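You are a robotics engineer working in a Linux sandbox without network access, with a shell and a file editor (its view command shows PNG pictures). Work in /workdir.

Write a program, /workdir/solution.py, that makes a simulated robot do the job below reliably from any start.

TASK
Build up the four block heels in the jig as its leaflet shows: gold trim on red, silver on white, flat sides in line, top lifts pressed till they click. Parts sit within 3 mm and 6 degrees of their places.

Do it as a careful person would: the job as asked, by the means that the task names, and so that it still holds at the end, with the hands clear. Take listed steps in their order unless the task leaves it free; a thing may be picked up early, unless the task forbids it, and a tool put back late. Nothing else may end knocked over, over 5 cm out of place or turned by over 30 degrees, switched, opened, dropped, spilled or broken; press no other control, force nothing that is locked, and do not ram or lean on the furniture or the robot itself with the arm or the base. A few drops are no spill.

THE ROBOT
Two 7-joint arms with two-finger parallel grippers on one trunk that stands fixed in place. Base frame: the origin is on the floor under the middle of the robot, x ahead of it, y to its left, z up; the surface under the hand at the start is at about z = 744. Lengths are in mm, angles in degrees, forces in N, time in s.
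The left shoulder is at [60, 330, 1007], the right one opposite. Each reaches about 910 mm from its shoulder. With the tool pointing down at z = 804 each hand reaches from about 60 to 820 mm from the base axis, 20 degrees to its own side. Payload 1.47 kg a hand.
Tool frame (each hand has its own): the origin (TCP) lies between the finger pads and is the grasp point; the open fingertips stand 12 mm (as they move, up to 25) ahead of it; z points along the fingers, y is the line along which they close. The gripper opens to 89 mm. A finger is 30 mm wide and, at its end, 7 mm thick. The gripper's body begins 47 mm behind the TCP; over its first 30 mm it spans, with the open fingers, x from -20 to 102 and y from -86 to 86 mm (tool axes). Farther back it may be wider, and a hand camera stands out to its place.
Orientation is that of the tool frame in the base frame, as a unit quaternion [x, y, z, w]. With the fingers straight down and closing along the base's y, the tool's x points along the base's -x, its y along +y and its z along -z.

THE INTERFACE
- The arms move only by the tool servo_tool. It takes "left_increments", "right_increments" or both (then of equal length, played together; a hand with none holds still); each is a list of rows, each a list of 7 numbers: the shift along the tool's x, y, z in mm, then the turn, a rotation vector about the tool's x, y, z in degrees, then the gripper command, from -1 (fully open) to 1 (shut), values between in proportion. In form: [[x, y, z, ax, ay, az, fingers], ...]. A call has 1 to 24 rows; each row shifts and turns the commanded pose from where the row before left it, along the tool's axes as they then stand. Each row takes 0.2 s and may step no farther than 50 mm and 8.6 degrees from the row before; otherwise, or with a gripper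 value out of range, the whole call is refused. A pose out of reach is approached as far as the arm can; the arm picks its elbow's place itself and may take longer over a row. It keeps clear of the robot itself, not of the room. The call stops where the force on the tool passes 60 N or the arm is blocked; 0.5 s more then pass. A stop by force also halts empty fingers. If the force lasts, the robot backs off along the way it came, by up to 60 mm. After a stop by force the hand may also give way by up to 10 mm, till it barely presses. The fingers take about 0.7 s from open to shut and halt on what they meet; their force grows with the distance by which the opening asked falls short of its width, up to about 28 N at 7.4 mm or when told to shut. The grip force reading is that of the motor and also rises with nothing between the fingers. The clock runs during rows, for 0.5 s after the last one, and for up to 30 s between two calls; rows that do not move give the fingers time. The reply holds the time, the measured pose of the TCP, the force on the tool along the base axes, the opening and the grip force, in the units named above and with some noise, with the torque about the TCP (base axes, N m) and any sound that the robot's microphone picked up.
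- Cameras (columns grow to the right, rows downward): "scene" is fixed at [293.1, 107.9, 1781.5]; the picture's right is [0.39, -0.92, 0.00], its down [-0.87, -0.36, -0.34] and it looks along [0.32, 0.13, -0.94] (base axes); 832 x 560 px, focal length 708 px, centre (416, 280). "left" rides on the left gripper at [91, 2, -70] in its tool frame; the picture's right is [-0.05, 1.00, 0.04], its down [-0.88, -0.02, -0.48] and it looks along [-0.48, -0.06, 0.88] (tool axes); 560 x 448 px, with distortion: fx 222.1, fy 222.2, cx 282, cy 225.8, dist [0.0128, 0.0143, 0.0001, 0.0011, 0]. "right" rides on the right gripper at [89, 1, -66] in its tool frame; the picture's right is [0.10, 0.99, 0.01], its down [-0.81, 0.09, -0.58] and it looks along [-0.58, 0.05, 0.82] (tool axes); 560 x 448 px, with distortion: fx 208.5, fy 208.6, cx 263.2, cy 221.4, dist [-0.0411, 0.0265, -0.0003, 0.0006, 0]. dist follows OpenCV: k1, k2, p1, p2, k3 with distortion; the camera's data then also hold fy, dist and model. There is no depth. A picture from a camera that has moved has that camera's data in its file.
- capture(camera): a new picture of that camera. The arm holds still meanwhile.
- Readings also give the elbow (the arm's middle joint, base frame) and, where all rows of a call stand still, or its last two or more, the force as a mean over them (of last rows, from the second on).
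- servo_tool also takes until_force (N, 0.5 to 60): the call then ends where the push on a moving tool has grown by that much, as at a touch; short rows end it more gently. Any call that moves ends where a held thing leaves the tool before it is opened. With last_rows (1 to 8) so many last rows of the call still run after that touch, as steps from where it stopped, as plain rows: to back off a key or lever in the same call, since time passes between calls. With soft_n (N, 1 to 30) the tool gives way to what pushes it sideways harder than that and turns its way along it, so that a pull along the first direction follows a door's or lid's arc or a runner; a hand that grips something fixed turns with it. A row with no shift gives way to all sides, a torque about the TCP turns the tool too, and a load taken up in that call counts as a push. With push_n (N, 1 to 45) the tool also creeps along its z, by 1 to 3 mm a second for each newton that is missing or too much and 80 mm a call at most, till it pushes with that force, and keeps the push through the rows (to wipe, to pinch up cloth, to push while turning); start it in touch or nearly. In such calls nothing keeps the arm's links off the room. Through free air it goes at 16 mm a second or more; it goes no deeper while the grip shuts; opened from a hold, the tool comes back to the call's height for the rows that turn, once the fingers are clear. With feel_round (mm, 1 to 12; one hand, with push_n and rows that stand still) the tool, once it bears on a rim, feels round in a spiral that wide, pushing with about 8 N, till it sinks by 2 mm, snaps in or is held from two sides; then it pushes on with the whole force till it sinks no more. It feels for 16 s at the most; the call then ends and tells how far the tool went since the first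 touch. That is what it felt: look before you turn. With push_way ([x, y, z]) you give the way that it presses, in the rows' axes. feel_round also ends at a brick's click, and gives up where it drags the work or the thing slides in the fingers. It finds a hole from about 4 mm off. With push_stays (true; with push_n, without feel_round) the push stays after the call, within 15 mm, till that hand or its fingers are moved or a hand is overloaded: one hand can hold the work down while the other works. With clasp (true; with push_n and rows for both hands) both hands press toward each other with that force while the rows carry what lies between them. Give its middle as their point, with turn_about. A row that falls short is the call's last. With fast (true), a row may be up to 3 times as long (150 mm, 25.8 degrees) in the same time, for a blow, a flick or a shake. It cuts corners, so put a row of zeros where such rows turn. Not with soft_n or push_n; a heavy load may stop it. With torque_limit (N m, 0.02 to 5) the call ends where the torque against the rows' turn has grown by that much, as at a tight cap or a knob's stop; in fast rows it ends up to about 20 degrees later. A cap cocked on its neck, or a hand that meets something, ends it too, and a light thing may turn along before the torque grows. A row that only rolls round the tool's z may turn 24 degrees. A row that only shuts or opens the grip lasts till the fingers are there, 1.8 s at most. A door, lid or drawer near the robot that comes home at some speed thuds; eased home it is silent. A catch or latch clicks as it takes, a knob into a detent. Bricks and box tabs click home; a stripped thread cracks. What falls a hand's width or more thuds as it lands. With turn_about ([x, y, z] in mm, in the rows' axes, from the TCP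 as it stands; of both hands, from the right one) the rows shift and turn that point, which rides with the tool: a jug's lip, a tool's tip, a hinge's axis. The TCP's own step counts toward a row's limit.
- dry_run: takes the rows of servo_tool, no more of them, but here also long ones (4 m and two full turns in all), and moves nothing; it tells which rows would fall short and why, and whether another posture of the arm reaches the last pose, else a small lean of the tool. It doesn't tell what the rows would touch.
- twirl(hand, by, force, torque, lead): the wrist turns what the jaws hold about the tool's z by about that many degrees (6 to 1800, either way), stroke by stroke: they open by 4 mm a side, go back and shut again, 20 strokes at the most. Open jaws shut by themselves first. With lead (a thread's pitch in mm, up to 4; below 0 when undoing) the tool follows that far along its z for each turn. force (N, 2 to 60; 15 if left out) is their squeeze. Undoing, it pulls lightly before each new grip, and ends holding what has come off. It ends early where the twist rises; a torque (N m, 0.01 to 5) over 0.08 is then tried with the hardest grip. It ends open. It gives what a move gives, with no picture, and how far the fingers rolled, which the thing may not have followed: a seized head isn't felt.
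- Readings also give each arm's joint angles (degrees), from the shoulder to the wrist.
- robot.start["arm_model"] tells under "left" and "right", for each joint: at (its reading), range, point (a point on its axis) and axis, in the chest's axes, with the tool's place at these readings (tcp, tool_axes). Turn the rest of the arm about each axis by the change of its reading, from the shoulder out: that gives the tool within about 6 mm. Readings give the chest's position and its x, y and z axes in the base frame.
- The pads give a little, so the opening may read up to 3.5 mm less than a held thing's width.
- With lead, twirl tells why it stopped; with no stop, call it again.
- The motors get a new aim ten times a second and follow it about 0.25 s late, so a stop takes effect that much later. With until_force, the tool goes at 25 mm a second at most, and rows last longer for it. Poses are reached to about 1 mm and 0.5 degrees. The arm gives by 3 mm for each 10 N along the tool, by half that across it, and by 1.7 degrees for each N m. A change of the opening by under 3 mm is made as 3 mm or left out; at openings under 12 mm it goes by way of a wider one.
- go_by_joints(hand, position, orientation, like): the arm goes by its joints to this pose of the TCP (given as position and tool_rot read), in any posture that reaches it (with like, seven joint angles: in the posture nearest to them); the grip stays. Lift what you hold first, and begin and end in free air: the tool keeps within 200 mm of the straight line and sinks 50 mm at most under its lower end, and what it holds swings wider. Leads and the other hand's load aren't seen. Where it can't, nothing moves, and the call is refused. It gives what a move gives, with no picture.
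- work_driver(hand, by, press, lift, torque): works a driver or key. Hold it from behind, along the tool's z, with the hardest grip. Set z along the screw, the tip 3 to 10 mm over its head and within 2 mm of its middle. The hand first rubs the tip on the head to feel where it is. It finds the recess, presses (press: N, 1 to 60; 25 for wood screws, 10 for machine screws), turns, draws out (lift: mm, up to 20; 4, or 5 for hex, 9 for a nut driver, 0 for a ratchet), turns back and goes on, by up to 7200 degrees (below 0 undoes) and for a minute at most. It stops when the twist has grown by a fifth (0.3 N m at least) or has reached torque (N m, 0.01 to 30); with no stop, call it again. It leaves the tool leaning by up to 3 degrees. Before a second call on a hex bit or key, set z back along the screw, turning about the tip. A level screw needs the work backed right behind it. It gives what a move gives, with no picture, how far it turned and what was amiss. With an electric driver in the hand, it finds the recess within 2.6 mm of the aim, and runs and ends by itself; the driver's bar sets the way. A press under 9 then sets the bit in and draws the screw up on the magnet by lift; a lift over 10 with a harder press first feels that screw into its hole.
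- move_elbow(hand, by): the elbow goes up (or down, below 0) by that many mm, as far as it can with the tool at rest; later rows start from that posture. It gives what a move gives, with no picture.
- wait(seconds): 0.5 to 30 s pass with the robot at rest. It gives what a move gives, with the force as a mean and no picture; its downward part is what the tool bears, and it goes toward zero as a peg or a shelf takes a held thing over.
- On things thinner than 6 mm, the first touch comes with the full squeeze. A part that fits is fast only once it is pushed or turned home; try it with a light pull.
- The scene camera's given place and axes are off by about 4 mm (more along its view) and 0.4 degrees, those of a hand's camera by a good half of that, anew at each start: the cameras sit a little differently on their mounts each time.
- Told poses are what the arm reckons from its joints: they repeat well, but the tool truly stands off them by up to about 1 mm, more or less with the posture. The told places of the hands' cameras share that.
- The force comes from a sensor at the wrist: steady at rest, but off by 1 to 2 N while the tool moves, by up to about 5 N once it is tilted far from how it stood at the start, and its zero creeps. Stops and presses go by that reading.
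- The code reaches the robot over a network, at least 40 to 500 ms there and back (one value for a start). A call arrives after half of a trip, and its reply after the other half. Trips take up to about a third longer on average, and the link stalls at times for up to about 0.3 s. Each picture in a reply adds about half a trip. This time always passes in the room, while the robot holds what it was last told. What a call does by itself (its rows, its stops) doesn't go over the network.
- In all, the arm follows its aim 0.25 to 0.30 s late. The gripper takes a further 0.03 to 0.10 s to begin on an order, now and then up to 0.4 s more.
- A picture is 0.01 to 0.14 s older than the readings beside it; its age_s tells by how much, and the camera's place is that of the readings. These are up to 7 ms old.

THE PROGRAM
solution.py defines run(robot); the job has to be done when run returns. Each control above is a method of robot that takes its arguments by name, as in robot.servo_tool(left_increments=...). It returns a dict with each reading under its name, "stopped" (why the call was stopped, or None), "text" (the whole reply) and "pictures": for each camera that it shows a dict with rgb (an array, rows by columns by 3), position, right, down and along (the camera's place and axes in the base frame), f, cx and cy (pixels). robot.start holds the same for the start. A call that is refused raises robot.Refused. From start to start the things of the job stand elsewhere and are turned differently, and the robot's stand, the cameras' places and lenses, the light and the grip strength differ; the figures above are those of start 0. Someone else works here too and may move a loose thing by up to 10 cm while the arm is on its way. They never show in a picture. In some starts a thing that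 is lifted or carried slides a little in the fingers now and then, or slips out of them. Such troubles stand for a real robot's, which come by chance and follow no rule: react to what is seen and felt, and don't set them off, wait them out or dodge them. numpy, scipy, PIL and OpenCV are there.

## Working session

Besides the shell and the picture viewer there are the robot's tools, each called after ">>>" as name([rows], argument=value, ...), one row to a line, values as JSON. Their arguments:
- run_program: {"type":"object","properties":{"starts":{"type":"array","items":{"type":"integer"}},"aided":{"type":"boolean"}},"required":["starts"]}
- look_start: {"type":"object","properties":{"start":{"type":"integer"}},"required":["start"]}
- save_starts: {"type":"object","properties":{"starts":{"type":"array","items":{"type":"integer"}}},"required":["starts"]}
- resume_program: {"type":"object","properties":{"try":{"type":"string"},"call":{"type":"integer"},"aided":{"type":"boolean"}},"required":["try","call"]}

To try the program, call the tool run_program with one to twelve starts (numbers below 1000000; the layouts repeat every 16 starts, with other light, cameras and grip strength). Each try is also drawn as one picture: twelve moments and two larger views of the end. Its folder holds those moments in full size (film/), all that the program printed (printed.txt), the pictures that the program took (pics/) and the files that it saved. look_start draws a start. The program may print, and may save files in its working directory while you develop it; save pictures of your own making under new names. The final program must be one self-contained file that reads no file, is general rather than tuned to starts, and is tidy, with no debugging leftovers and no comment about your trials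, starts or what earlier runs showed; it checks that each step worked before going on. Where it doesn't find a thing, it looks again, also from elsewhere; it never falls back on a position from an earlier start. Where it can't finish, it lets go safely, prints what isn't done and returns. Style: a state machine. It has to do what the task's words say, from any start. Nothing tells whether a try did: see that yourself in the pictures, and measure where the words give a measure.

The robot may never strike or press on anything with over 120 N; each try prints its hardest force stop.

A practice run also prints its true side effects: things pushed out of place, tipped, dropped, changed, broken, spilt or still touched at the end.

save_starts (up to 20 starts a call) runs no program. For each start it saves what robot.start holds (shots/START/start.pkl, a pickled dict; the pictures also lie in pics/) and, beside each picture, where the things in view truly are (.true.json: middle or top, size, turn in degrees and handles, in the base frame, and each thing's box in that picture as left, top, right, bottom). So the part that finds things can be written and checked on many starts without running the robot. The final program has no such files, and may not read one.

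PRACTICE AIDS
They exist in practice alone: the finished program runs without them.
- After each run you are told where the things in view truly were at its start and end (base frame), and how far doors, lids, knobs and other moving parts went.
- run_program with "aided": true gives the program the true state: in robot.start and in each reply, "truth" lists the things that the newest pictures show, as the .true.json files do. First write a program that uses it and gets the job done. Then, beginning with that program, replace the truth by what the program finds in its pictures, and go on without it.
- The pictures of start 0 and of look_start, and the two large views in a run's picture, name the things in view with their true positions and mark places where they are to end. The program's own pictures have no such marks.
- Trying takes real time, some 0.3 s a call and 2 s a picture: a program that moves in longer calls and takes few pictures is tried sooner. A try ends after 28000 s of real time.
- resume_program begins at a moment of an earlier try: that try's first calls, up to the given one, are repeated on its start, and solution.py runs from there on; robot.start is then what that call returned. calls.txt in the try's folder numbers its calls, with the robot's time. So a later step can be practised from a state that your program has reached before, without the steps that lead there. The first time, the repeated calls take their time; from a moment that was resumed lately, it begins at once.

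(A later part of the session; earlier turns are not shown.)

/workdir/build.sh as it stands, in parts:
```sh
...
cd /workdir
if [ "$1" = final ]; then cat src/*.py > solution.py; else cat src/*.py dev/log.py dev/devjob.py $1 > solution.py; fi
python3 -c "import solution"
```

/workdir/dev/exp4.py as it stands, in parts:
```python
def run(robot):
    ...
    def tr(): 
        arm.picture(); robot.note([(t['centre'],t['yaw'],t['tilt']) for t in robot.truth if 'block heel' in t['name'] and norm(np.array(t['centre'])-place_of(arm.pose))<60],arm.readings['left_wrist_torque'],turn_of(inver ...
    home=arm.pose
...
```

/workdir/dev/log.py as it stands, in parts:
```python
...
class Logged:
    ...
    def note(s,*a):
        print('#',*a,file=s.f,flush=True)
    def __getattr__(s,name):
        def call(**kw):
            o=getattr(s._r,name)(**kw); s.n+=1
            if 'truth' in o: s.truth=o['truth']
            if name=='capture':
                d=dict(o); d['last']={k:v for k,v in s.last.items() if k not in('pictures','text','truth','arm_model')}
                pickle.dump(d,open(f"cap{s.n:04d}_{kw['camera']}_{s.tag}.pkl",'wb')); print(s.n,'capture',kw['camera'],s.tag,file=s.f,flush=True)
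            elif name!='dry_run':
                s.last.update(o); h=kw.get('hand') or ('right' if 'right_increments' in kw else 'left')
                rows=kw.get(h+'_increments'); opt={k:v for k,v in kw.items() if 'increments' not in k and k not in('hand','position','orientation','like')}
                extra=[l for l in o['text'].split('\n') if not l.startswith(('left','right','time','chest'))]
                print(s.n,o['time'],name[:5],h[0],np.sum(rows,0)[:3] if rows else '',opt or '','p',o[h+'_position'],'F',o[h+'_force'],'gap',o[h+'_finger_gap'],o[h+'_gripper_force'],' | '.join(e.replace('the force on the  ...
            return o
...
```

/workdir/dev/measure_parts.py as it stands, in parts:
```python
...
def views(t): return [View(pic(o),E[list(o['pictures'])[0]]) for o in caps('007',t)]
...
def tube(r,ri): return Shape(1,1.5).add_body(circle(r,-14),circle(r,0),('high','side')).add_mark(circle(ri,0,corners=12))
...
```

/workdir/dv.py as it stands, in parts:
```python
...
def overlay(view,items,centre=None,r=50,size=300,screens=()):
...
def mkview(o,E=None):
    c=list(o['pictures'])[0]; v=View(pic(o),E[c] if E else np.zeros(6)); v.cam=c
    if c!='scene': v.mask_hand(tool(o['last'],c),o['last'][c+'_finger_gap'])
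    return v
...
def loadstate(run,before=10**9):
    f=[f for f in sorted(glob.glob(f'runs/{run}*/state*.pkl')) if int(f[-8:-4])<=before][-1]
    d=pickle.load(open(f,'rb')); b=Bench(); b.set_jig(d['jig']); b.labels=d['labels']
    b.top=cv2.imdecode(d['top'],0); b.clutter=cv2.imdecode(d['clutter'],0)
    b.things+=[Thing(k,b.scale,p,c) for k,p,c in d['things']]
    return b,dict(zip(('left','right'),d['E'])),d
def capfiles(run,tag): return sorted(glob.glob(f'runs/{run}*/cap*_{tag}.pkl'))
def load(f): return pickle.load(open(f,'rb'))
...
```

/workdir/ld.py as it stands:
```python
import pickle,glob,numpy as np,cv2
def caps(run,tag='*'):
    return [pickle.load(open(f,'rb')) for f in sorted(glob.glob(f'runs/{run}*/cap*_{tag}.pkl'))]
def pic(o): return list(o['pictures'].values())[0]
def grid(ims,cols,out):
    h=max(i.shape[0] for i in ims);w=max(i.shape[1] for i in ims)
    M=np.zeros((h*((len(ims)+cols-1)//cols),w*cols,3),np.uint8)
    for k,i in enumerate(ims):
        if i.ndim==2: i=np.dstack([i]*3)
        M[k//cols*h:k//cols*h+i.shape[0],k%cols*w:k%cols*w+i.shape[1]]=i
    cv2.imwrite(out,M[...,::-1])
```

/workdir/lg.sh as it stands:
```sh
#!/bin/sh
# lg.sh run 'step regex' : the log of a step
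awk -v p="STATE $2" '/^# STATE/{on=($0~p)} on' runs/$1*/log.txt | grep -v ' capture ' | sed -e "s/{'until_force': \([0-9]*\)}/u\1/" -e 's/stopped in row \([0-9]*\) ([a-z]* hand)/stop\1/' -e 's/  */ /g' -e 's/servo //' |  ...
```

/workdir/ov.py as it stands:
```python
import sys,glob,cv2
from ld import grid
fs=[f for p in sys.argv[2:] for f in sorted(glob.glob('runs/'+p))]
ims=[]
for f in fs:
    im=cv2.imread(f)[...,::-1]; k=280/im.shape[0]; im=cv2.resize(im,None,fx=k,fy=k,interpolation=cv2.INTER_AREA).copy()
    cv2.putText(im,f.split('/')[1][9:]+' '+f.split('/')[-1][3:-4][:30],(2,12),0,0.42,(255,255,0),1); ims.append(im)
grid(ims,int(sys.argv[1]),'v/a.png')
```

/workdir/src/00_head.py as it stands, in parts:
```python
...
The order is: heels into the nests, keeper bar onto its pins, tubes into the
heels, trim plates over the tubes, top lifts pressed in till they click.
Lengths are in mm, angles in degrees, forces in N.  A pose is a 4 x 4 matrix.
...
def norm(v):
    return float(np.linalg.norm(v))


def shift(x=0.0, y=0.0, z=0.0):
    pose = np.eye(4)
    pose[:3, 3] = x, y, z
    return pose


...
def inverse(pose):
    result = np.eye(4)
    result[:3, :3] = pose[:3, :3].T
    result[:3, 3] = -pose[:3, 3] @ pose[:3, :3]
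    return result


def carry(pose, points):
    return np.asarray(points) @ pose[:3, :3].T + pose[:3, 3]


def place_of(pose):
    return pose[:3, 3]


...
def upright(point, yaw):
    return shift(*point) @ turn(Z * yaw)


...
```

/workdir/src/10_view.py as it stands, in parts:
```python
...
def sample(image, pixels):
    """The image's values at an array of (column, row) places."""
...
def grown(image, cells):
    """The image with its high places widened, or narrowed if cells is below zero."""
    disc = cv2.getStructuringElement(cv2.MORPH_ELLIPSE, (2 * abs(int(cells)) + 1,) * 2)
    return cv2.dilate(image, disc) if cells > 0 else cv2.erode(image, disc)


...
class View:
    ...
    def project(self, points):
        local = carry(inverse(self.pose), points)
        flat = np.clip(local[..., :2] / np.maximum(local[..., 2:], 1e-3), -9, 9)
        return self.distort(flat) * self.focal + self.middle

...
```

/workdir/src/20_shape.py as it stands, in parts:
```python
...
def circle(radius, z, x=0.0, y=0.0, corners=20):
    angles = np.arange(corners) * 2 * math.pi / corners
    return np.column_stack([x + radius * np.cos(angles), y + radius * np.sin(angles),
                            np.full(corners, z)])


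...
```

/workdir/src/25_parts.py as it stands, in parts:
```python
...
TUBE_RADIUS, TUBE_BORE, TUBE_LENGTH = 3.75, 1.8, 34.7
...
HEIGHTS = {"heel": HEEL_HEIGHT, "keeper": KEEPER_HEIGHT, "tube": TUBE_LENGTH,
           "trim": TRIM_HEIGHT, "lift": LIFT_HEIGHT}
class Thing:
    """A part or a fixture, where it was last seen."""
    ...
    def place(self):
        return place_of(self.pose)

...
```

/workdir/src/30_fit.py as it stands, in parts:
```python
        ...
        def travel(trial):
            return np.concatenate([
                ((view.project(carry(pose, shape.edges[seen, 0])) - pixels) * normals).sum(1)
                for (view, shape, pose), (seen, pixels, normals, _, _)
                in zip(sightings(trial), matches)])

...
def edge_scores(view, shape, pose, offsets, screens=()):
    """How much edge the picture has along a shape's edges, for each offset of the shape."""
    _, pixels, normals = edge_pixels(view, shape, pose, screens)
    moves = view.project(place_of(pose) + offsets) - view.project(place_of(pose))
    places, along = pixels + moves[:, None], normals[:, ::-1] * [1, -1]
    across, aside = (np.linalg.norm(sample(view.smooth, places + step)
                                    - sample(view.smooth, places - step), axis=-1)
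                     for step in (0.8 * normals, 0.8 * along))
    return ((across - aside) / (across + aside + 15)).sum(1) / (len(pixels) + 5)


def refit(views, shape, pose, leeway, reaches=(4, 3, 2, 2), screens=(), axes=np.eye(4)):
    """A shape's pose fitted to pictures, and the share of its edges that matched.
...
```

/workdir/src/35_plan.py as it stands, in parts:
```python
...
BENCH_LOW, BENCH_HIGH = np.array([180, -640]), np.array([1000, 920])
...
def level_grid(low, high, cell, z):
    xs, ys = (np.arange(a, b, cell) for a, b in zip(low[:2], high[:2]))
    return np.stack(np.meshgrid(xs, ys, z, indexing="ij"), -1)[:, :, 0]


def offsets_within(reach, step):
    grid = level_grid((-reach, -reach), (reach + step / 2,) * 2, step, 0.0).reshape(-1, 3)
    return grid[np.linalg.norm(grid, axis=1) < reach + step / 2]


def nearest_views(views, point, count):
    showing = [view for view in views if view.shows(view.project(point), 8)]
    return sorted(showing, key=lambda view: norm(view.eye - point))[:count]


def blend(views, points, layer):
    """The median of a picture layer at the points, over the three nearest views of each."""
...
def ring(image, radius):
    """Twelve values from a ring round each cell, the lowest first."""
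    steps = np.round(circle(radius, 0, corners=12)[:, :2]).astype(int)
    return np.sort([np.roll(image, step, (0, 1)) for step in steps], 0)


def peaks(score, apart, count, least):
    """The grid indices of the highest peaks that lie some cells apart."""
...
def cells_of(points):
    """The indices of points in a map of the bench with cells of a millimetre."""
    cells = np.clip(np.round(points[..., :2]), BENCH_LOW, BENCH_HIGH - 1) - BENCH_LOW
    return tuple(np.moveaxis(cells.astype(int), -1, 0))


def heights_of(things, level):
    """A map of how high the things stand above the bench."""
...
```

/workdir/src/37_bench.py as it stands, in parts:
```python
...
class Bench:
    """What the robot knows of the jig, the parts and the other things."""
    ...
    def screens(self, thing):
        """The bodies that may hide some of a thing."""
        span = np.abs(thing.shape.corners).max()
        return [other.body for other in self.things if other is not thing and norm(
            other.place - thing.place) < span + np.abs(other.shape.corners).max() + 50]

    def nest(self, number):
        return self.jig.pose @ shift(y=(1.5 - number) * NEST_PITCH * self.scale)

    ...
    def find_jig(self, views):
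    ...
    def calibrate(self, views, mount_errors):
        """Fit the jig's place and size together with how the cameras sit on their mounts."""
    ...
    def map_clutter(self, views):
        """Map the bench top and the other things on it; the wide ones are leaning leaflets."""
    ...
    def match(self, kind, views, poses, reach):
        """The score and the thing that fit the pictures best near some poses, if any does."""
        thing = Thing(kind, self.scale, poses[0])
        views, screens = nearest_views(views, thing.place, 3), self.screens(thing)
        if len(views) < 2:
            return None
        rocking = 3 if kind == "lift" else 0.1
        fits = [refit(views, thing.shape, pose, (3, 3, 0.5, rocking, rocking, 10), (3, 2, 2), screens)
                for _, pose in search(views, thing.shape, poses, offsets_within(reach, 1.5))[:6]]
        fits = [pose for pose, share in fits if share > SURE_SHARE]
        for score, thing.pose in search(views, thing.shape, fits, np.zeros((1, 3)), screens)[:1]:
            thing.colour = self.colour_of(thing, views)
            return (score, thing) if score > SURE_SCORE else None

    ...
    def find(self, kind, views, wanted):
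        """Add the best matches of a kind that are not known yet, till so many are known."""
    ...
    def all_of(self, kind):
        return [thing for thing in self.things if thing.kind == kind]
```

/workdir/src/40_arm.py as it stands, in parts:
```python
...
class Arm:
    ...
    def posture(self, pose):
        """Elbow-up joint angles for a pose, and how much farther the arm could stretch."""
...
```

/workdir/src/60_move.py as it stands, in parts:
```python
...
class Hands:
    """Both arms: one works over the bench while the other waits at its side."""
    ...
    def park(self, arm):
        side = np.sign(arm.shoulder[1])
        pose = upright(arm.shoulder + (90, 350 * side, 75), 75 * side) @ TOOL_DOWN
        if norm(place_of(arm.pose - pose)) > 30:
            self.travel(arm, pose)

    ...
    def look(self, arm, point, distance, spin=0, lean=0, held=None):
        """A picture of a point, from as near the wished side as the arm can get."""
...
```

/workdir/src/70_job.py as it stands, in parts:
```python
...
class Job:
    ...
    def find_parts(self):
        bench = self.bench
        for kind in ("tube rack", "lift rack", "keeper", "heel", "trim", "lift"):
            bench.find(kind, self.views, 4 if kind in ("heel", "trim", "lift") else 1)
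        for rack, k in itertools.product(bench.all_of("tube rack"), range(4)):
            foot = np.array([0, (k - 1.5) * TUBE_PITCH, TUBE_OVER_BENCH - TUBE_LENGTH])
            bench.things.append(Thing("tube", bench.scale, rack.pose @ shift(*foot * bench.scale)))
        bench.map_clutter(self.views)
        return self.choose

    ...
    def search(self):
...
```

View /workdir/v/a.png

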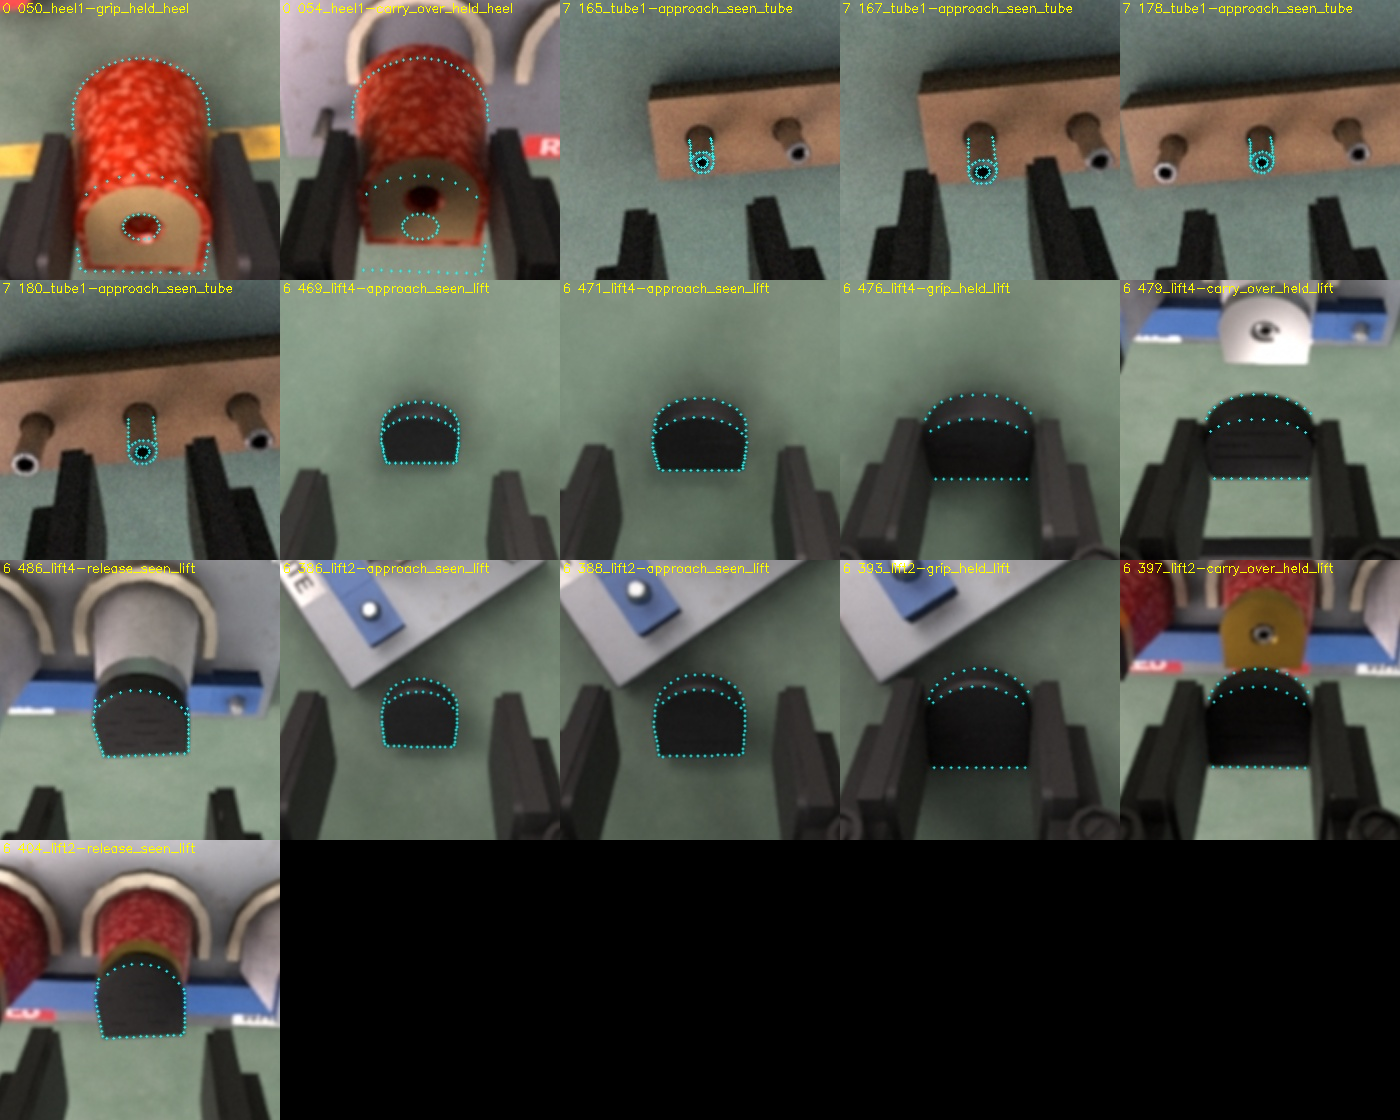

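```bash
cd /workdir && cat > rel.py <<'E'
import sys,glob,re
for d in sorted(sum([glob.glob(f'runs/{r}*') for r in sys.argv[2:]],[])):
    st='';out=[]
    for l in open(d+'/log.txt'):
        l=re.sub(' +',' ',l.strip()).replace('[ ','[').replace(' ]',']')
        if l.startswith('# PLAN'): m=re.search(r'PLAN (\w+).* (l|r)\w+ \[.*lean \d+ (\d+) yaw (\S+)',l); plan=m.groups()
        if l.startswith('# STATE'): st=l
        if l.startswith('# seen') and re.search('release|check',st) and re.match(sys.argv[1],plan[0]):
            m=re.search(r'share (\S+) moved \[(\S+) (\S+) \S+\] turned \[\S+ \S+ (\S+)\]',l); out.append(f"{plan[0][:2]} {plan[1]}{plan[2]}/{plan[3]}: {m[1]} ({float(m[2]):.1f},{float(m[3]):.1f}) {m[4]}")
    print(d[5:],' | '.join(out))
E
python3 rel.py 'lift' 016 017; python3 rel.py trim 016 017;  python3 rel.py 'heel|keeper' 016 017; python3 rel.py tube 016 017;./lg.sh 017_start6 'lift 2 (rel|press)' 150
```

```text
016_start3 li l36/90: 0.59 (-0.9,-0.1) 0.1
016_start5 li l16/0: 0.84 (-1.5,-1.4) -0.8 | li r0/0: 0.89 (0.4,-0.4) -1. | li r0/0: 0.85 (-0.3,0.1) -0.9 | li r0/0: 0.80 (0.4,0.2) 0.6
017_start0 
017_start1 
017_start2 
017_start6 li l0/0: 0.88 (0.8,0.4) -1. | li r0/0: 0.86 (-0.5,-1.0) 4.8 | li r0/0: 0.89 (1.0,0.0) 0.6 | li r16/0: 0.85 (-0.7,-0.2) 5.9
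017_start7 
017_start9 
016_start3 tr l0/0: 0.83 (1.1,-0.2) 0.5 | tr l0/0: 0.78 (0.3,-0.4) 0.8 | tr r0/0: 0.78 (0.8,0.9) 0.3 | tr r0/0: 0.95 (1.4,0.4) -0.4
016_start5 tr l0/0: 0.94 (0.3,-0.2) -0.4 | tr r0/90: 0.95 (-0.4,1.4) -0.2 | tr l0/0: 0.73 (0.4,-0.1) 0.5 | tr r16/-90: 0.92 (0.2,-1.1) 0.9
017_start0 
017_start1 tr l0/0: 0.86 (-0.1,0.6) -0.1 | tr l0/0: 0.83 (1.3,0.1) 0.8 | tr l0/0: 0.95 (0.9,-0.1) -0.2
017_start2 tr l0/0: 0.91 (1.3,0.5) 0.4 | tr r16/0: 0.73 (-0.0,-0.1) -0.6
017_start6 tr l0/-90: 0.85 (0.1,-0.7) 0.3 | tr r0/0: 0.87 (0.9,0.1) -0.6 | tr r0/90: 0.92 (0.3,0.6) -0.7 | tr r0/0: 0.91 (0.1,0.4) 0.4
017_start7 
017_start9 
016_start3 he l0/-90: 0.78 (0.2,-0.9) 1. | he r0/0: 0.91 (-0.2,0.1) -0.9 | he l0/-90: 0.88 (0.3,-0.5) 0.4 | he r0/0: 0.74 (-0.5,0.5) -1.4 | ke l0/-90: 0.94 (-0.1,-0.2) -0.
016_start5 he l0/-90: 0.90 (0.1,-0.3) 1.2 | he r0/0: 0.78 (0.7,0.3) -0.5 | he l0/0: 0.87 (-1.4,0.7) 3.7 | he r0/90: 0.87 (0.5,0.2) -1.5 | ke r0/90: 1.00 (0.4,0.8) 0.1
017_start0 
017_start1 he l0/0: 0.81 (-0.3,-0.3) -1.3 | he l0/0: 0.88 (0.7,-0.1) 1. | he l0/0: 0.82 (-0.3,0.6) -0.5 | he l0/0: 0.82 (0.3,0.5) -0.7 | ke l0/-90: 0.85 (0.1,0.7) -0.1
017_start2 he l0/0: 0.87 (0.9,-0.1) 1.8 | he l0/-90: 0.95 (0.3,-0.6) 0.9 | he l0/0: 0.75 (0.5,0.1) 0.6 | he r16/-90: 0.89 (0.2,0.1) -0.5 | ke l0/-90: 0.97 (0.2,-0.0) -0.1
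017_start6 he l0/0: 0.88 (1.1,0.1) 0.4 | he r0/0: 0.85 (-0.0,0.0) 1.6 | he l0/-90: 0.82 (-0.3,-0.2) 1.4 | he r0/0: 0.71 (0.2,0.1) -1.8 | ke l0/-90: 0.87 (0.3,0.0) -0.1
017_start7 he l0/0: 0.80 (0.8,-0.3) 2.1 | he r0/90: 0.84 (-0.6,0.7) 1. | he l0/-90: 0.86 (-0.8,-0.8) -0.4 | he r0/0: 0.84 (-0.7,0.5) 2.8 | ke r0/90: 0.98 (0.3,-0.5) -0.2
017_start9 
016_start3 tu l0/-80: 0.58 (1.1,-0.3) 0. | tu l0/-80: 0.61 (1.5,-0.0) -0. | tu l0/-80: 0.76 (1.0,-0.1) 0. | tu l0/-20: 0.55 (0.0,0.0) -0.
016_start5 tu l0/-80: 0.62 (0.5,0.7) 0. | tu l0/-60: 0.69 (0.1,-0.7) 0. | tu l0/-60: 0.71 (0.8,-0.1) 0. | tu l8/-40: 0.71 (0.8,-0.2) 0.
017_start0 
017_start1 tu l0/0: 0.59 (-1.4,-0.7) 0. | tu l0/0: 0.73 (-0.5,-0.8) -0. | tu l0/0: 0.65 (0.3,-0.1) -0. | tu l0/-40: 0.63 (0.2,-0.6) -0.
017_start2 tu l0/-20: 0.49 (-0.8,0.2) -0. | tu l0/-80: 0.58 (0.4,-1.0) -0. | tu l0/-80: 0.58 (-0.8,-0.1) -0. | tu l8/-40: 0.70 (-0.1,0.4) 0.
017_start6 tu l0/-20: 0.59 (-0.3,-0.1) -0. | tu l0/-20: 0.69 (0.1,-0.2) 0. | tu l0/0: 0.63 (-0.2,-0.6) 0. | tu l0/-40: 0.60 (-0.0,-0.6) 0.
017_start7 tu l8/0: 0.68 (-0.9,0.2) 0. | tu l8/0: 0.68 (-0.5,0.1) 0. | tu l8/-20: 0.73 (0.4,-0.3) 0.
017_start9 
# STATE lift 2 release call 401
402 640.7 r [0. 0. 0.] p [572.0, 65.9, 824.9] F [-0.3, -0.2, -0.5] gap 40.8 0.1 
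403 642.3 r [ 0.22 -0.04 -35. ] p [572.2, 65.9, 860.3] F [0.2, -0.4, -0.7] gap 40.8 0.0 
# seen lift share 0.86 moved [-0.47 -1.01 -0. ] turned [-0. 0. 4.8] true-est [-0.2 0.2 0.9] yaw -0.4 tilt 0/0.0
# STATE lift 2 press call 404
405 644.2 go_by r p [571.5, 65.0, 855.3] F [0.3, -0.2, -0.6] gap 40.3 0.1 
406 645.7 r [0. 0. 0.] p [571.6, 64.8, 855.3] F [0.2, -0.3, -0.7] gap 0.0 16.5 
407 648.5 r [ 0. 0. 30.] u3 p [572.3, 65.1, 830.1] F [0.2, 0.0, 0.2] gap 0.0 19.2 stop10: touch
408 649.6 r [-0.79 -0.03 2.5 ] p [571.9, 64.9, 830.0] F [1.1, 0.2, 3.3] gap 0.0 18.5 
409 650.9 r [-0.69 0.02 2.5 ] p [571.8, 65.0, 829.9] F [0.2, -0.4, 6.0] gap 0.0 19.2 
410 652.0 r [-0.82 0.01 2.5 ] p [571.8, 65.1, 829.8] F [0.6, -0.4, 8.1] gap 0.0 18.9 
411 653.1 r [-0.79 0.04 2.5 ] p [571.8, 65.0, 829.7] F [0.5, -0.4, 11.1] gap 0.0 19.2 
412 654.3 r [-0.8 0.03 2.5 ] p [571.6, 65.2, 829.6] F [0.1, 0.2, 13.3] gap 0.0 18.6 
413 655.4 r [-0.79 -0.05 2.5 ] p [571.6, 65.1, 829.4] F [0.2, -0.4, 16.9] gap 0.0 19.5 
414 656.5 r [-0.82 0.01 2.5 ] p [571.5, 65.1, 829.3] F [1.2, -0.2, 19.3] gap 0.0 19.0 
415 657.6 r [-0.71 0.07 2.5 ] p [571.9, 64.3, 828.5] F [0.3, -1.1, 20.6] gap 0.0 19.0 heard: snap
416 659.6 r [ 6.22 -0.11 -20. ] p [571.3, 64.9, 829.3] F [-0.1, 0.1, -0.5] gap 0.0 17.1 
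417 660.7 r [ 0. 0. -35.] p [571.3, 64.3, 864.7] F [0.1, -0.6, -0.4] gap 0.0 17.1 
```

```bash
cd /workdir
python3 - <<'E'
s=open('dev/log.py').read()
s=s.replace("""            o=getattr(s._r,name)(**kw); s.n+=1
""","""            try: o=getattr(s._r,name)(**kw); s.n+=1
            except s.Refused as e:
                s.note('! REFUSED',name,str(e)[:60],*[np.round(kw[k],0) for k in('position','like') if k in kw],'from',np.round(s.last.get(str(kw.get('hand'))+'_joint angles',0))); raise
""")
open('dev/log.py','w').write(s)
E
tail -12 runs/017_start9/log.txt | cut -c1-100; grep -A14 'trim 3 carry_over call 324' runs/017_start2/log.txt | cut -c1-100; cat > t.py <<'E'
from dv import *
def setup(run):
    class R: start=pickle.load(open(f'runs/{run}/start.pkl','rb'))
    b=Bench(); h=Hands(R,b); E={a.side:a.mount_error for a in h.arms}
    for a in h.arms:
        a.swing=lambda p,a=a:print(' swing',a.side,place_of(p),a.posture(p)); a.picture=lambda:None
    return b,h,E
b,h,E=setup('017_start9')
vs=[mkview(o,E) for o in caps('017_start9','heel1-survey')]
b.find_jig(vs); b.calibrate(vs,list(E.values())); b.map_clutter(vs)
arm=h.arms[1]; arm.readings.update(caps('017_start9')[-1]['last']); print(arm.joints)
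p=place_of(b.nest(2.5)); h.look(arm,p,125,100,0); h.park(arm)
im1=np.maximum(b.clutter,heights_of(b.things,b.level)*4)[::-2,::-2]
_,h,_=setup('017_start2'); b,E,d=loadstate('017_start2'); h.bench=b
arm=h.arms[0]; arm.readings.update(caps('017_start2')[-1]['last']); print(arm.joints)
part=min(b.things,key=lambda t:norm(t.place-(815,405,735))); arm.hold=inverse(arm.pose)@part.pose
arm.readings['left_position']=list(place_of(arm.pose)+60*Z); arm.readings['left_joint angles']=arm.posture(arm.pose)[0]
h.travel(arm,shift(z=85)@b.nest(2)@inverse(arm.hold),part)
grid([im1,np.maximum(b.clutter,heights_of(b.things,b.level)*3)[::-2,::-2]],2,'v/a.png')
b,E,d=loadstate('017_start1',60); print([(t.kind,t.colour,t.place.round()) for t in b.things if t.kind=='trim'])
E
python3 t.py
```

```text
23 capture right heel1-survey
# STATE heel 1 measure_jig call 23
24 52.8 go_by r   p [572.9, -70.1, 887.0] F [-0.3, -0.3, -0.1] gap 88.8 0.1 
25 capture right heel1-measure_jig
26 56.2 go_by r   p [534.7, -89.3, 879.7] F [0.0, -0.5, -0.1] gap 88.8 0.0 
27 capture right heel1-measure_jig
28 58.4 go_by r   p [573.1, -70.0, 886.5] F [-0.2, -0.5, -0.2] gap 88.8 0.0 
29 capture right heel1-measure_jig
30 61.9 go_by r   p [573.3, -70.1, 886.9] F [0.0, -0.3, 0.1] gap 88.8 0.1 
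31 capture right heel1-measure_jig
# TROUBLE heel 1 measure_jig the right arm finds no way: it found no way there; nothing moved
# STATE heel 1 recover call 31
# STATE trim 3 carry_over call 324
325 549.8 go_by l   p [815.6, 405.5, 830.1] F [0.1, 0.3, 0.8] gap 36.0 28.2 
# TROUBLE trim 3 carry_over the left arm finds no way: it found no way there; nothing moved
# STATE trim 3 recover call 325
326 552.6 servo l [-12.29   0.09 -43.29]  p [815.6, 405.5, 875.1] F [0.1, 0.0, 0.0] gap 36.0 27.6 
# STATE trim 3 carry_over call 326
# TROUBLE trim 3 carry_over the left arm finds no way: it found no way there; nothing moved
# STATE trim 3 recover call 326
327 555.6 servo l [-12.29   0.09 -43.29]  p [815.6, 405.8, 920.5] F [0.0, 0.0, 0.0] gap 36.0 27.9 
# STATE trim 3 carry_over call 327
# TROUBLE trim 3 carry_over the left arm finds no way: it found no way there; nothing moved
# STATE trim 3 recover call 327
328 558.9 servo l [-12.29   0.09 -43.29]  p [816.4, 405.7, 965.2] F [0.1, 0.0, 0.0] gap 36.0 27.8 
# STATE trim 3 carry_over call 328
329 560.2 go_by l   p [806.5, 405.1, 964.5] F [0.1, 0.3, 0.5] gap 36.0 27.9 
[ 25.1  24.3   1.9  98.3  -0.7  57.3 -99.7]
 swing right [572.94 -69.92 886.91] (array([  26.93,   24.36,    0.  ,   98.11,    0.  ,   57.54, -100.  ]), 133.71116672440598)
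 swing right [ 150.1 -680.4 1082. ] (array([-75.58, -22.65,   0.  , 120.29,   0.  ,  82.35,  -0.58]), 218.62741708521804)
[  -5.7   64.5    2.    56.    -9.5   44.6 -156.5]
 swing left [815.5  405.2  830.26] (array([  -4.47,   58.29,   -0.  ,   55.59,   -6.42,   51.12, -158.5 ]), 26.0382342003968)
 swing left [631.36  87.35 858.37] (array([20.09, 49.63, -0.  , 60.01,  7.6 , 84.5 , 26.61]), 33.50503775291838)
[('trim', 'gold', array([444., 229., 748.])), ('trim', 'gold', array([486.,  64., 747.])), ('trim', 'silver', array([466., 367., 748.]))]
```

View /workdir/v/a.png

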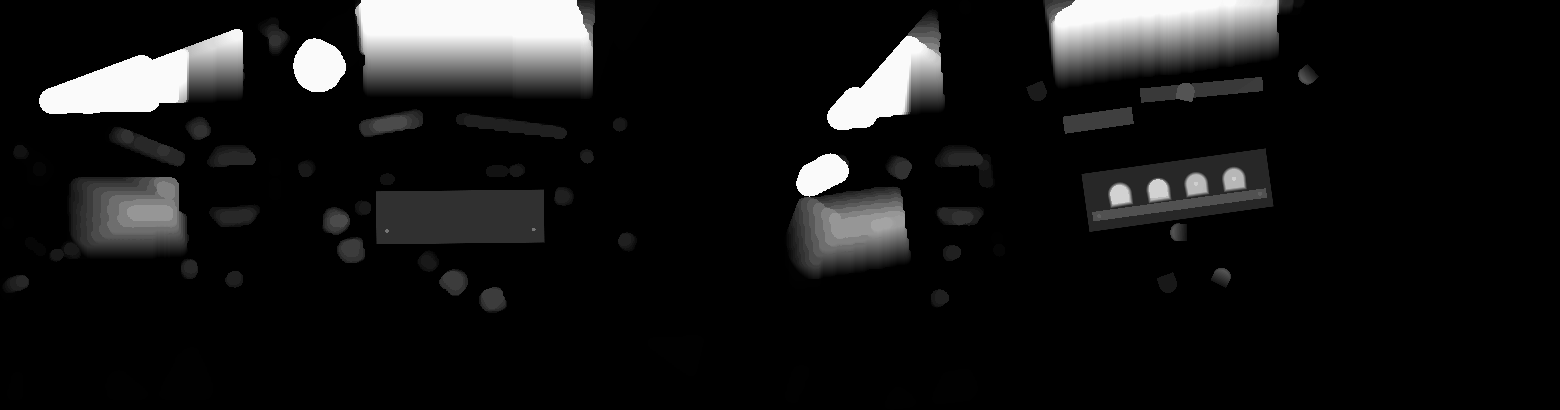

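```bash
cd /workdir && cat > t.py <<'E'
from dv import *
run='017_start1'; b,E,d=loadstate(run,60)
vs=[mkview(o,E) for o in caps(run,'heel1-survey')+caps(run,'heel1-measure_jig')]
p=np.array([718,-18,b.level]); T=Thing('trim',b.scale,upright(p,113))
near=nearest_views(vs,p,6)
print([round(float(edge_scores(v,T.shape,T.pose,offsets_within(2,.5)).max()),2) for v in near],[round(norm(v.eye-p)) for v in near])
print(refit(near[:3],T.shape,T.pose,(3,3,.5,.1,.1,10),(3,2,2))[1], b.match('trim',vs,[T.pose],4))
g=level_grid(p-40,p+40,2,b.level+8.5); shade=cv2.blur(blend(vs,g,lambda v:v.shade),(3,3)); m=ring(shade,5.5)[1]-shade; print(m[17:24,17:24].max())
grid([overlay(v,[],p,30,250) for v in near],6,'v/a.png')
E
python3 t.py
```

```text
[0.29, 0.27, 0.3, 0.74, 0.66, 0.31] [314, 318, 370, 394, 422, 477]
0.6761422157287598 None
0.7787143
```

View /workdir/v/a.png

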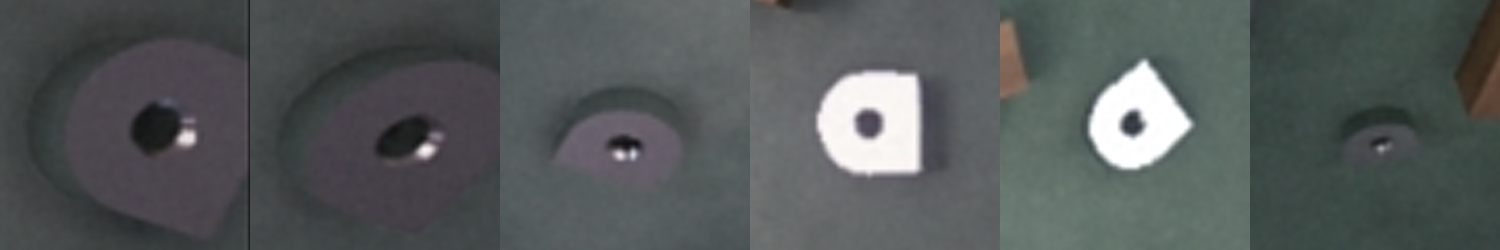

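```bash
cd /workdir && cat > t.py <<'E'
from dv import *
import re
def ds(view, point, radius, q=None):
    spots = point + offsets_within(3.5, 0.15)
    inside, rim = (np.log(sample(view.light, view.project(spots[:, None] + pattern)) + 25)
                   for pattern in (offsets_within(0.8 * radius, radius / 4), circle(radius + 1.1, 0)))
    c = rim.mean(1) - inside.mean(1); k=c.argmax()
    return c.max(), np.sort(rim[k])[3]-np.sort(inside[k])[:12].mean(), norm(spots[k]-point)
R={k:[] for k in('rack+','rack-','heel+','heel-')}
for run in ['016_start3','016_start5','017_start1','017_start2','017_start6']:
    b,E,_=loadstate(run,60); tubes=sorted(b.all_of('tube'),key=lambda t:-t.place[1]); s=b.scale
    for f in capfiles(run,'tube?-*'):
        n=int(re.search(r'tube(\d)',f)[1])-1
        if 'grip' in f: continue
        v=mkview(load(f),E)
        if 'approach' in f:
            R['rack+'].append(ds(v,tubes[n].place+Z*TUBE_LENGTH*s,2.1*s))
            if n: R['rack-'].append(ds(v,tubes[n-1].place+Z*TUBE_LENGTH*s,2.1*s))
        if 'release' in f:
            R['heel+'].append(ds(v,carry(b.nest(n),Z*51*s),2.1*s))
            if n<3: R['heel-'].append(ds(v,carry(b.nest(n+1),Z*51*s),2.1*s))
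        if 'carry' in f: R['heel-'].append(ds(v,carry(b.nest(n),Z*51*s),2.1*s))
for k,v in R.items(): print(k,len(v),*np.percentile(v,[0,10,50,90,100],axis=0).T)
E
python3 t.py
python3 - <<'E'
def sub(f,a,b):
    s=open(f).read(); assert s.count(a)==1,(f,a); open(f,'w').write(s.replace(a,b))
sub('src/30_fit.py',"""    return ((across - aside) / (across + aside + 15)).sum(1) / (len(pixels) + 5)""",
"""    faint = 4 + 0.1 * sample(view.light, places)
    return ((across - aside) / (across + aside + faint)).sum(1) / (len(pixels) + 5)""")
sub('src/37_bench.py',"nearest_views(views, thing.place, 3), self.screens(thing)","nearest_views(views, thing.place, 5), self.screens(thing)")
sub('src/37_bench.py',"search(views, thing.shape, poses, offsets_within(reach, 1.5))[:6]]","search(views[:4], thing.shape, poses, offsets_within(reach, 1.5))[:5]]")
E
cat > dev/findtest.py <<'E'
import dv,sys
from dv import *
dv.SURE_SCORE=0.15; dv.SURE_SHARE=0.45
N={'heel':'block heel','keeper':'keeper','trim':'trim','lift':'top lift'}
for run in sys.argv[1:]:
    b,E,d=loadstate(run,60); b.things=b.things[:1]
    cs=caps(run,'heel1-survey')+caps(run,'heel1-measure_jig'); vs=[mkview(o,E) for o in cs]
    truth=[t for o in cs for t in o['truth']]; b.map_clutter(vs); t0=time.time(); out=''
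    for kind in ("tube rack","lift rack","keeper","heel","trim","lift"):
        ms=b.find(kind,vs,4 if kind in('heel','trim','lift') else 1); T,F={},[(0,0)]
        for sc,th in ms:
            sh=refit(nearest_views(vs,th.place,5),th.shape,th.pose,(.01,)*6,(2,),b.screens(th) if th in b.things else ())[1]
            tt=[tuple(np.round(np.array(t['centre'][:2])/8)) for t in truth if N.get(kind,kind) in t['name'] and norm(np.array(t['centre'][:2])-th.place[:2])<14]
            if tt: T[tt[0]]=max(T.get(tt[0],(0,0)),(sc,sh))
            else: F.append((sc,sh))
        if T: out+=f" | {kind[:6]} {len(T)} {min(v[0] for v in T.values()):.2f}/{min(v[1] for v in T.values()):.2f} F {max(F)[0]:.2f}/{max(F)[1]:.2f}"
    print(run,out,f'{time.time()-t0:.0f}s',flush=True)
E
(python3 -m dev.findtest 016_start3 017_start0 017_start1 017_start7 & python3 -m dev.findtest 016_start5 017_start2 017_start6; wait)
```

```text
rack+ 40 [0.71 0.86 1.   1.14 1.2 ] [0.88 0.94 1.33 1.48 1.62] [0.11 0.22 0.51 0.89 1.25]
rack- 30 [-0.    0.    0.07  0.32  0.41] [-0.18 -0.02  0.01  0.04  0.07] [0.98 1.61 3.5  3.57 3.57]
heel+ 20 [0.9  0.93 0.99 1.19 1.26] [1.14 1.18 1.27 1.39 1.42] [0.14 0.39 0.72 1.03 1.27]
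heel- 35 [0.09 0.16 0.36 0.48 0.52] [-0.16 -0.08 -0.03  0.03  0.04] [1.61 3.5  3.56 3.56 3.57]
016_start3  | tube r 1 0.64/0.98 F 0.40/0.69 | keeper 1 0.65/0.89 F 0.42/0.63 | heel 4 0.42/0.75 F 0.00/0.00 | trim 4 0.49/0.83 F 0.20/0.52 | lift 4 0.47/0.81 F 0.23/0.56 23s
016_start5  | tube r 1 0.58/0.96 F 0.54/0.90 | keeper 1 0.66/0.88 F 0.38/0.57 | heel 4 0.54/0.87 F 0.00/0.00 | trim 4 0.47/0.77 F 0.17/0.32 | lift 4 0.54/0.88 F 0.29/0.50 25s
017_start0  | keeper 1 0.64/0.83 F 0.40/0.51 | heel 2 0.51/0.84 F 0.34/0.50 | trim 3 0.49/0.82 F 0.00/0.00 | lift 3 0.34/0.65 F 0.52/0.98 27s
017_start2  | tube r 1 0.56/0.95 F 0.39/0.62 | keeper 1 0.64/0.82 F 0.36/0.57 | heel 4 0.56/0.88 F 0.00/0.00 | trim 4 0.46/0.79 F 0.25/0.48 | lift 4 0.45/0.83 F 0.27/0.49 27s
017_start1  | keeper 1 0.66/0.93 F 0.47/0.66 | heel 4 0.43/0.81 F 0.31/0.48 | trim 4 0.39/0.76 F 0.28/0.48 | lift 3 0.47/0.85 F 0.26/0.47 24s
017_start6  | keeper 1 0.68/0.99 F 0.35/0.56 | heel 4 0.50/0.84 F 0.00/0.00 | trim 4 0.45/0.86 F 0.19/0.53 | lift 4 0.44/0.86 F 0.29/0.58 26s
017_start7  | keeper 1 0.63/0.83 F 0.44/0.57 | heel 4 0.42/0.80 F 0.00/0.00 | trim 3 0.49/0.83 F 0.27/0.53 | lift 4 0.47/0.92 F 0.24/0.44 26s
```

```bash
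cd /workdir && cat > t.py <<'E'
import dv
from dv import *
dv.SURE_SCORE=0.25; dv.SURE_SHARE=0.45
ims=[]
for run,kinds in (('017_start0',('tube rack','heel','trim','lift')),('016_start5',('tube rack',)),('017_start7',('heel','trim',))):
    b,E,d=loadstate(run,60); b.things=b.things[:1]; print(run,b.level,b.scale,E)
    cs=caps(run,'heel1-survey')+caps(run,'heel1-measure_jig'); vs=[mkview(o,E) for o in cs]; b.map_clutter(vs)
    if run[-1]=='0':
        g=level_grid(BENCH_LOW,BENCH_HIGH,2,b.level+8)
        ims+=[np.dstack([blend(vs,g,lambda v:v.smooth[...,c].copy()) for c in range(3)])[::-1,::-1].astype(np.uint8),(b.clutter//2+b.top*40)[::-2,::-2]]
    for kind in kinds:
        print(kind,[(round(float(s),2),*map(int,t.place[:2])) for s,t in b.find(kind,vs,4 if 'rack' not in kind else 1)])
grid(ims,2,'v/a.png')
E
python3 t.py
```

```text
017_start0 743.6031820287114 1.0002261347745514 {'left': array([-0.55, -0.88,  1.16,  0.04,  0.08,  0.05]), 'right': array([ 1.81, -0.08,  3.36, -0.35, -0.01,  0.14])}
tube rack [(0.56, 720, 383), (0.36, 754, 115), (0.39, 762, 170)]
heel [(0.55, 410, 283), (0.51, 481, 646), (0.34, 763, 824)]
trim [(0.55, 620, 546), (0.5, 591, 78), (0.49, 659, 7)]
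lift [(0.58, 507, 242), (0.5, 393, 93), (0.52, 646, -96), (0.32, 762, 803), (0.29, 555, 779), (0.29, 757, 251)]
016_start5 737.0184278376853 0.9902407131260809 {'left': array([-3.85,  3.11,  2.39, -0.  , -0.08, -0.06]), 'right': array([-0.88, -0.15,  2.58,  0.26, -0.06,  0.21])}
tube rack [(0.58, 730, 211), (0.54, 771, 718)]
017_start7 733.7397331448128 1.070906072428205 {'left': array([ 1.87,  2.49,  4.75,  0.1 ,  0.15, -0.14]), 'right': array([ 0.59,  0.26,  6.07, -0.01,  0.  , -0.04])}
heel [(0.5, 745, 322), (0.53, 406, -197), (0.5, 470, -58), (0.42, 444, 264)]
trim [(0.56, 450, 93), (0.51, 691, -294), (0.27, 705, 425), (0.49, 651, 275)]
```

View /workdir/v/a.png

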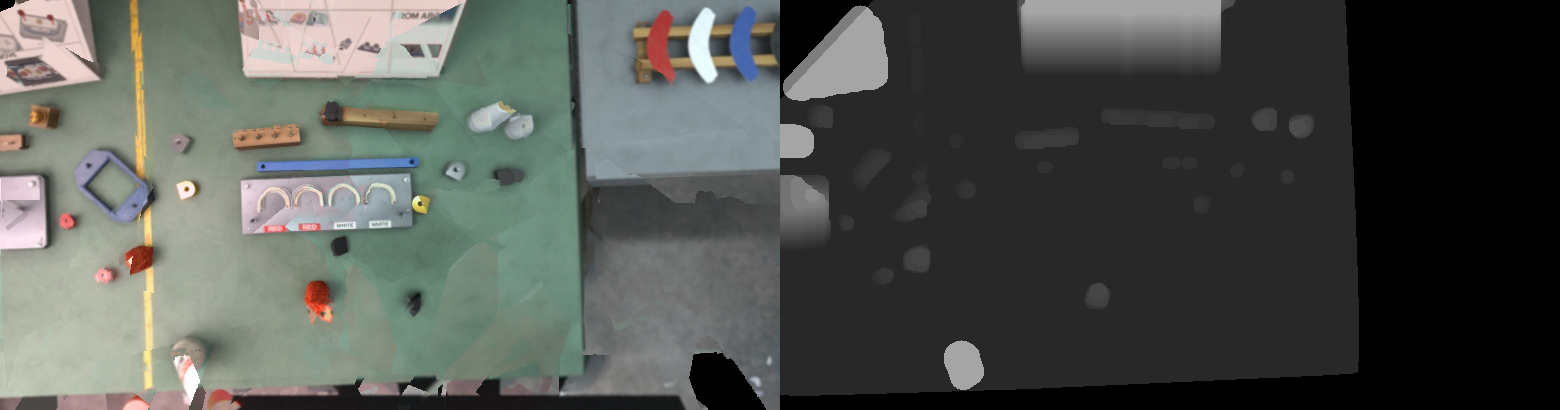

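```bash
cd /workdir && cat > t.py <<'E'
import dv
from dv import *
ims=[]
for run,items in (('017_start0',[('heel',747,-124,95),('heel',761,-49,6),('trim',715,563,-31)]),('017_start7',[('trim',480,-329,-7)])):
    b,E,d=loadstate(run,60); b.things=b.things[:1]
    cs=caps(run,'heel1-survey')+caps(run,'heel1-measure_jig'); vs=[mkview(o,E) for o in cs]; b.map_clutter(vs)
    for kind,x,y,yaw in items:
        g=level_grid(BENCH_LOW,BENCH_HIGH,2,b.level+HEIGHTS[kind]*b.scale)
        shade=cv2.blur(blend(vs,g,lambda v:v.shade),(3,3)); m=ring(shade,5.5)[1]-shade
        m*=b.top[cells_of(g)]*(grown(b.clutter,-30)[cells_of(g)]==0)
        pk=peaks(m,12,80,0.05); r=[(i,round(float(m[a]),2)) for i,a in enumerate(pk) if norm(g[a][:2]-(x,y))<10]
        mt=b.match(kind,vs,[upright((x,y,b.level),yaw+90)],4)
        print(kind,x,y,r,mt and mt[0],m[np.linalg.norm(g[...,:2]-(x,y),axis=2)<5].max())
        near=nearest_views(vs,np.array([x,y,g[0,0,2]]),5); ims+=[overlay(v,[],(x,y,g[0,0,2]),25,150) for v in near]+[np.zeros((150,150,3),np.uint8)]*(5-len(near))
grid(ims,10,'v/a.png')
E
python3 t.py
```

```text
heel 747 -124 [(24, 0.32)] 0.5361066 0.32422173
heel 761 -49 [(35, 0.27)] 0.55347973 0.2655497
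trim 715 563 [(27, 0.27)] 0.4474376 0.26982456
trim 480 -329 [(31, 0.28)] 0.43546414 0.2751905
```

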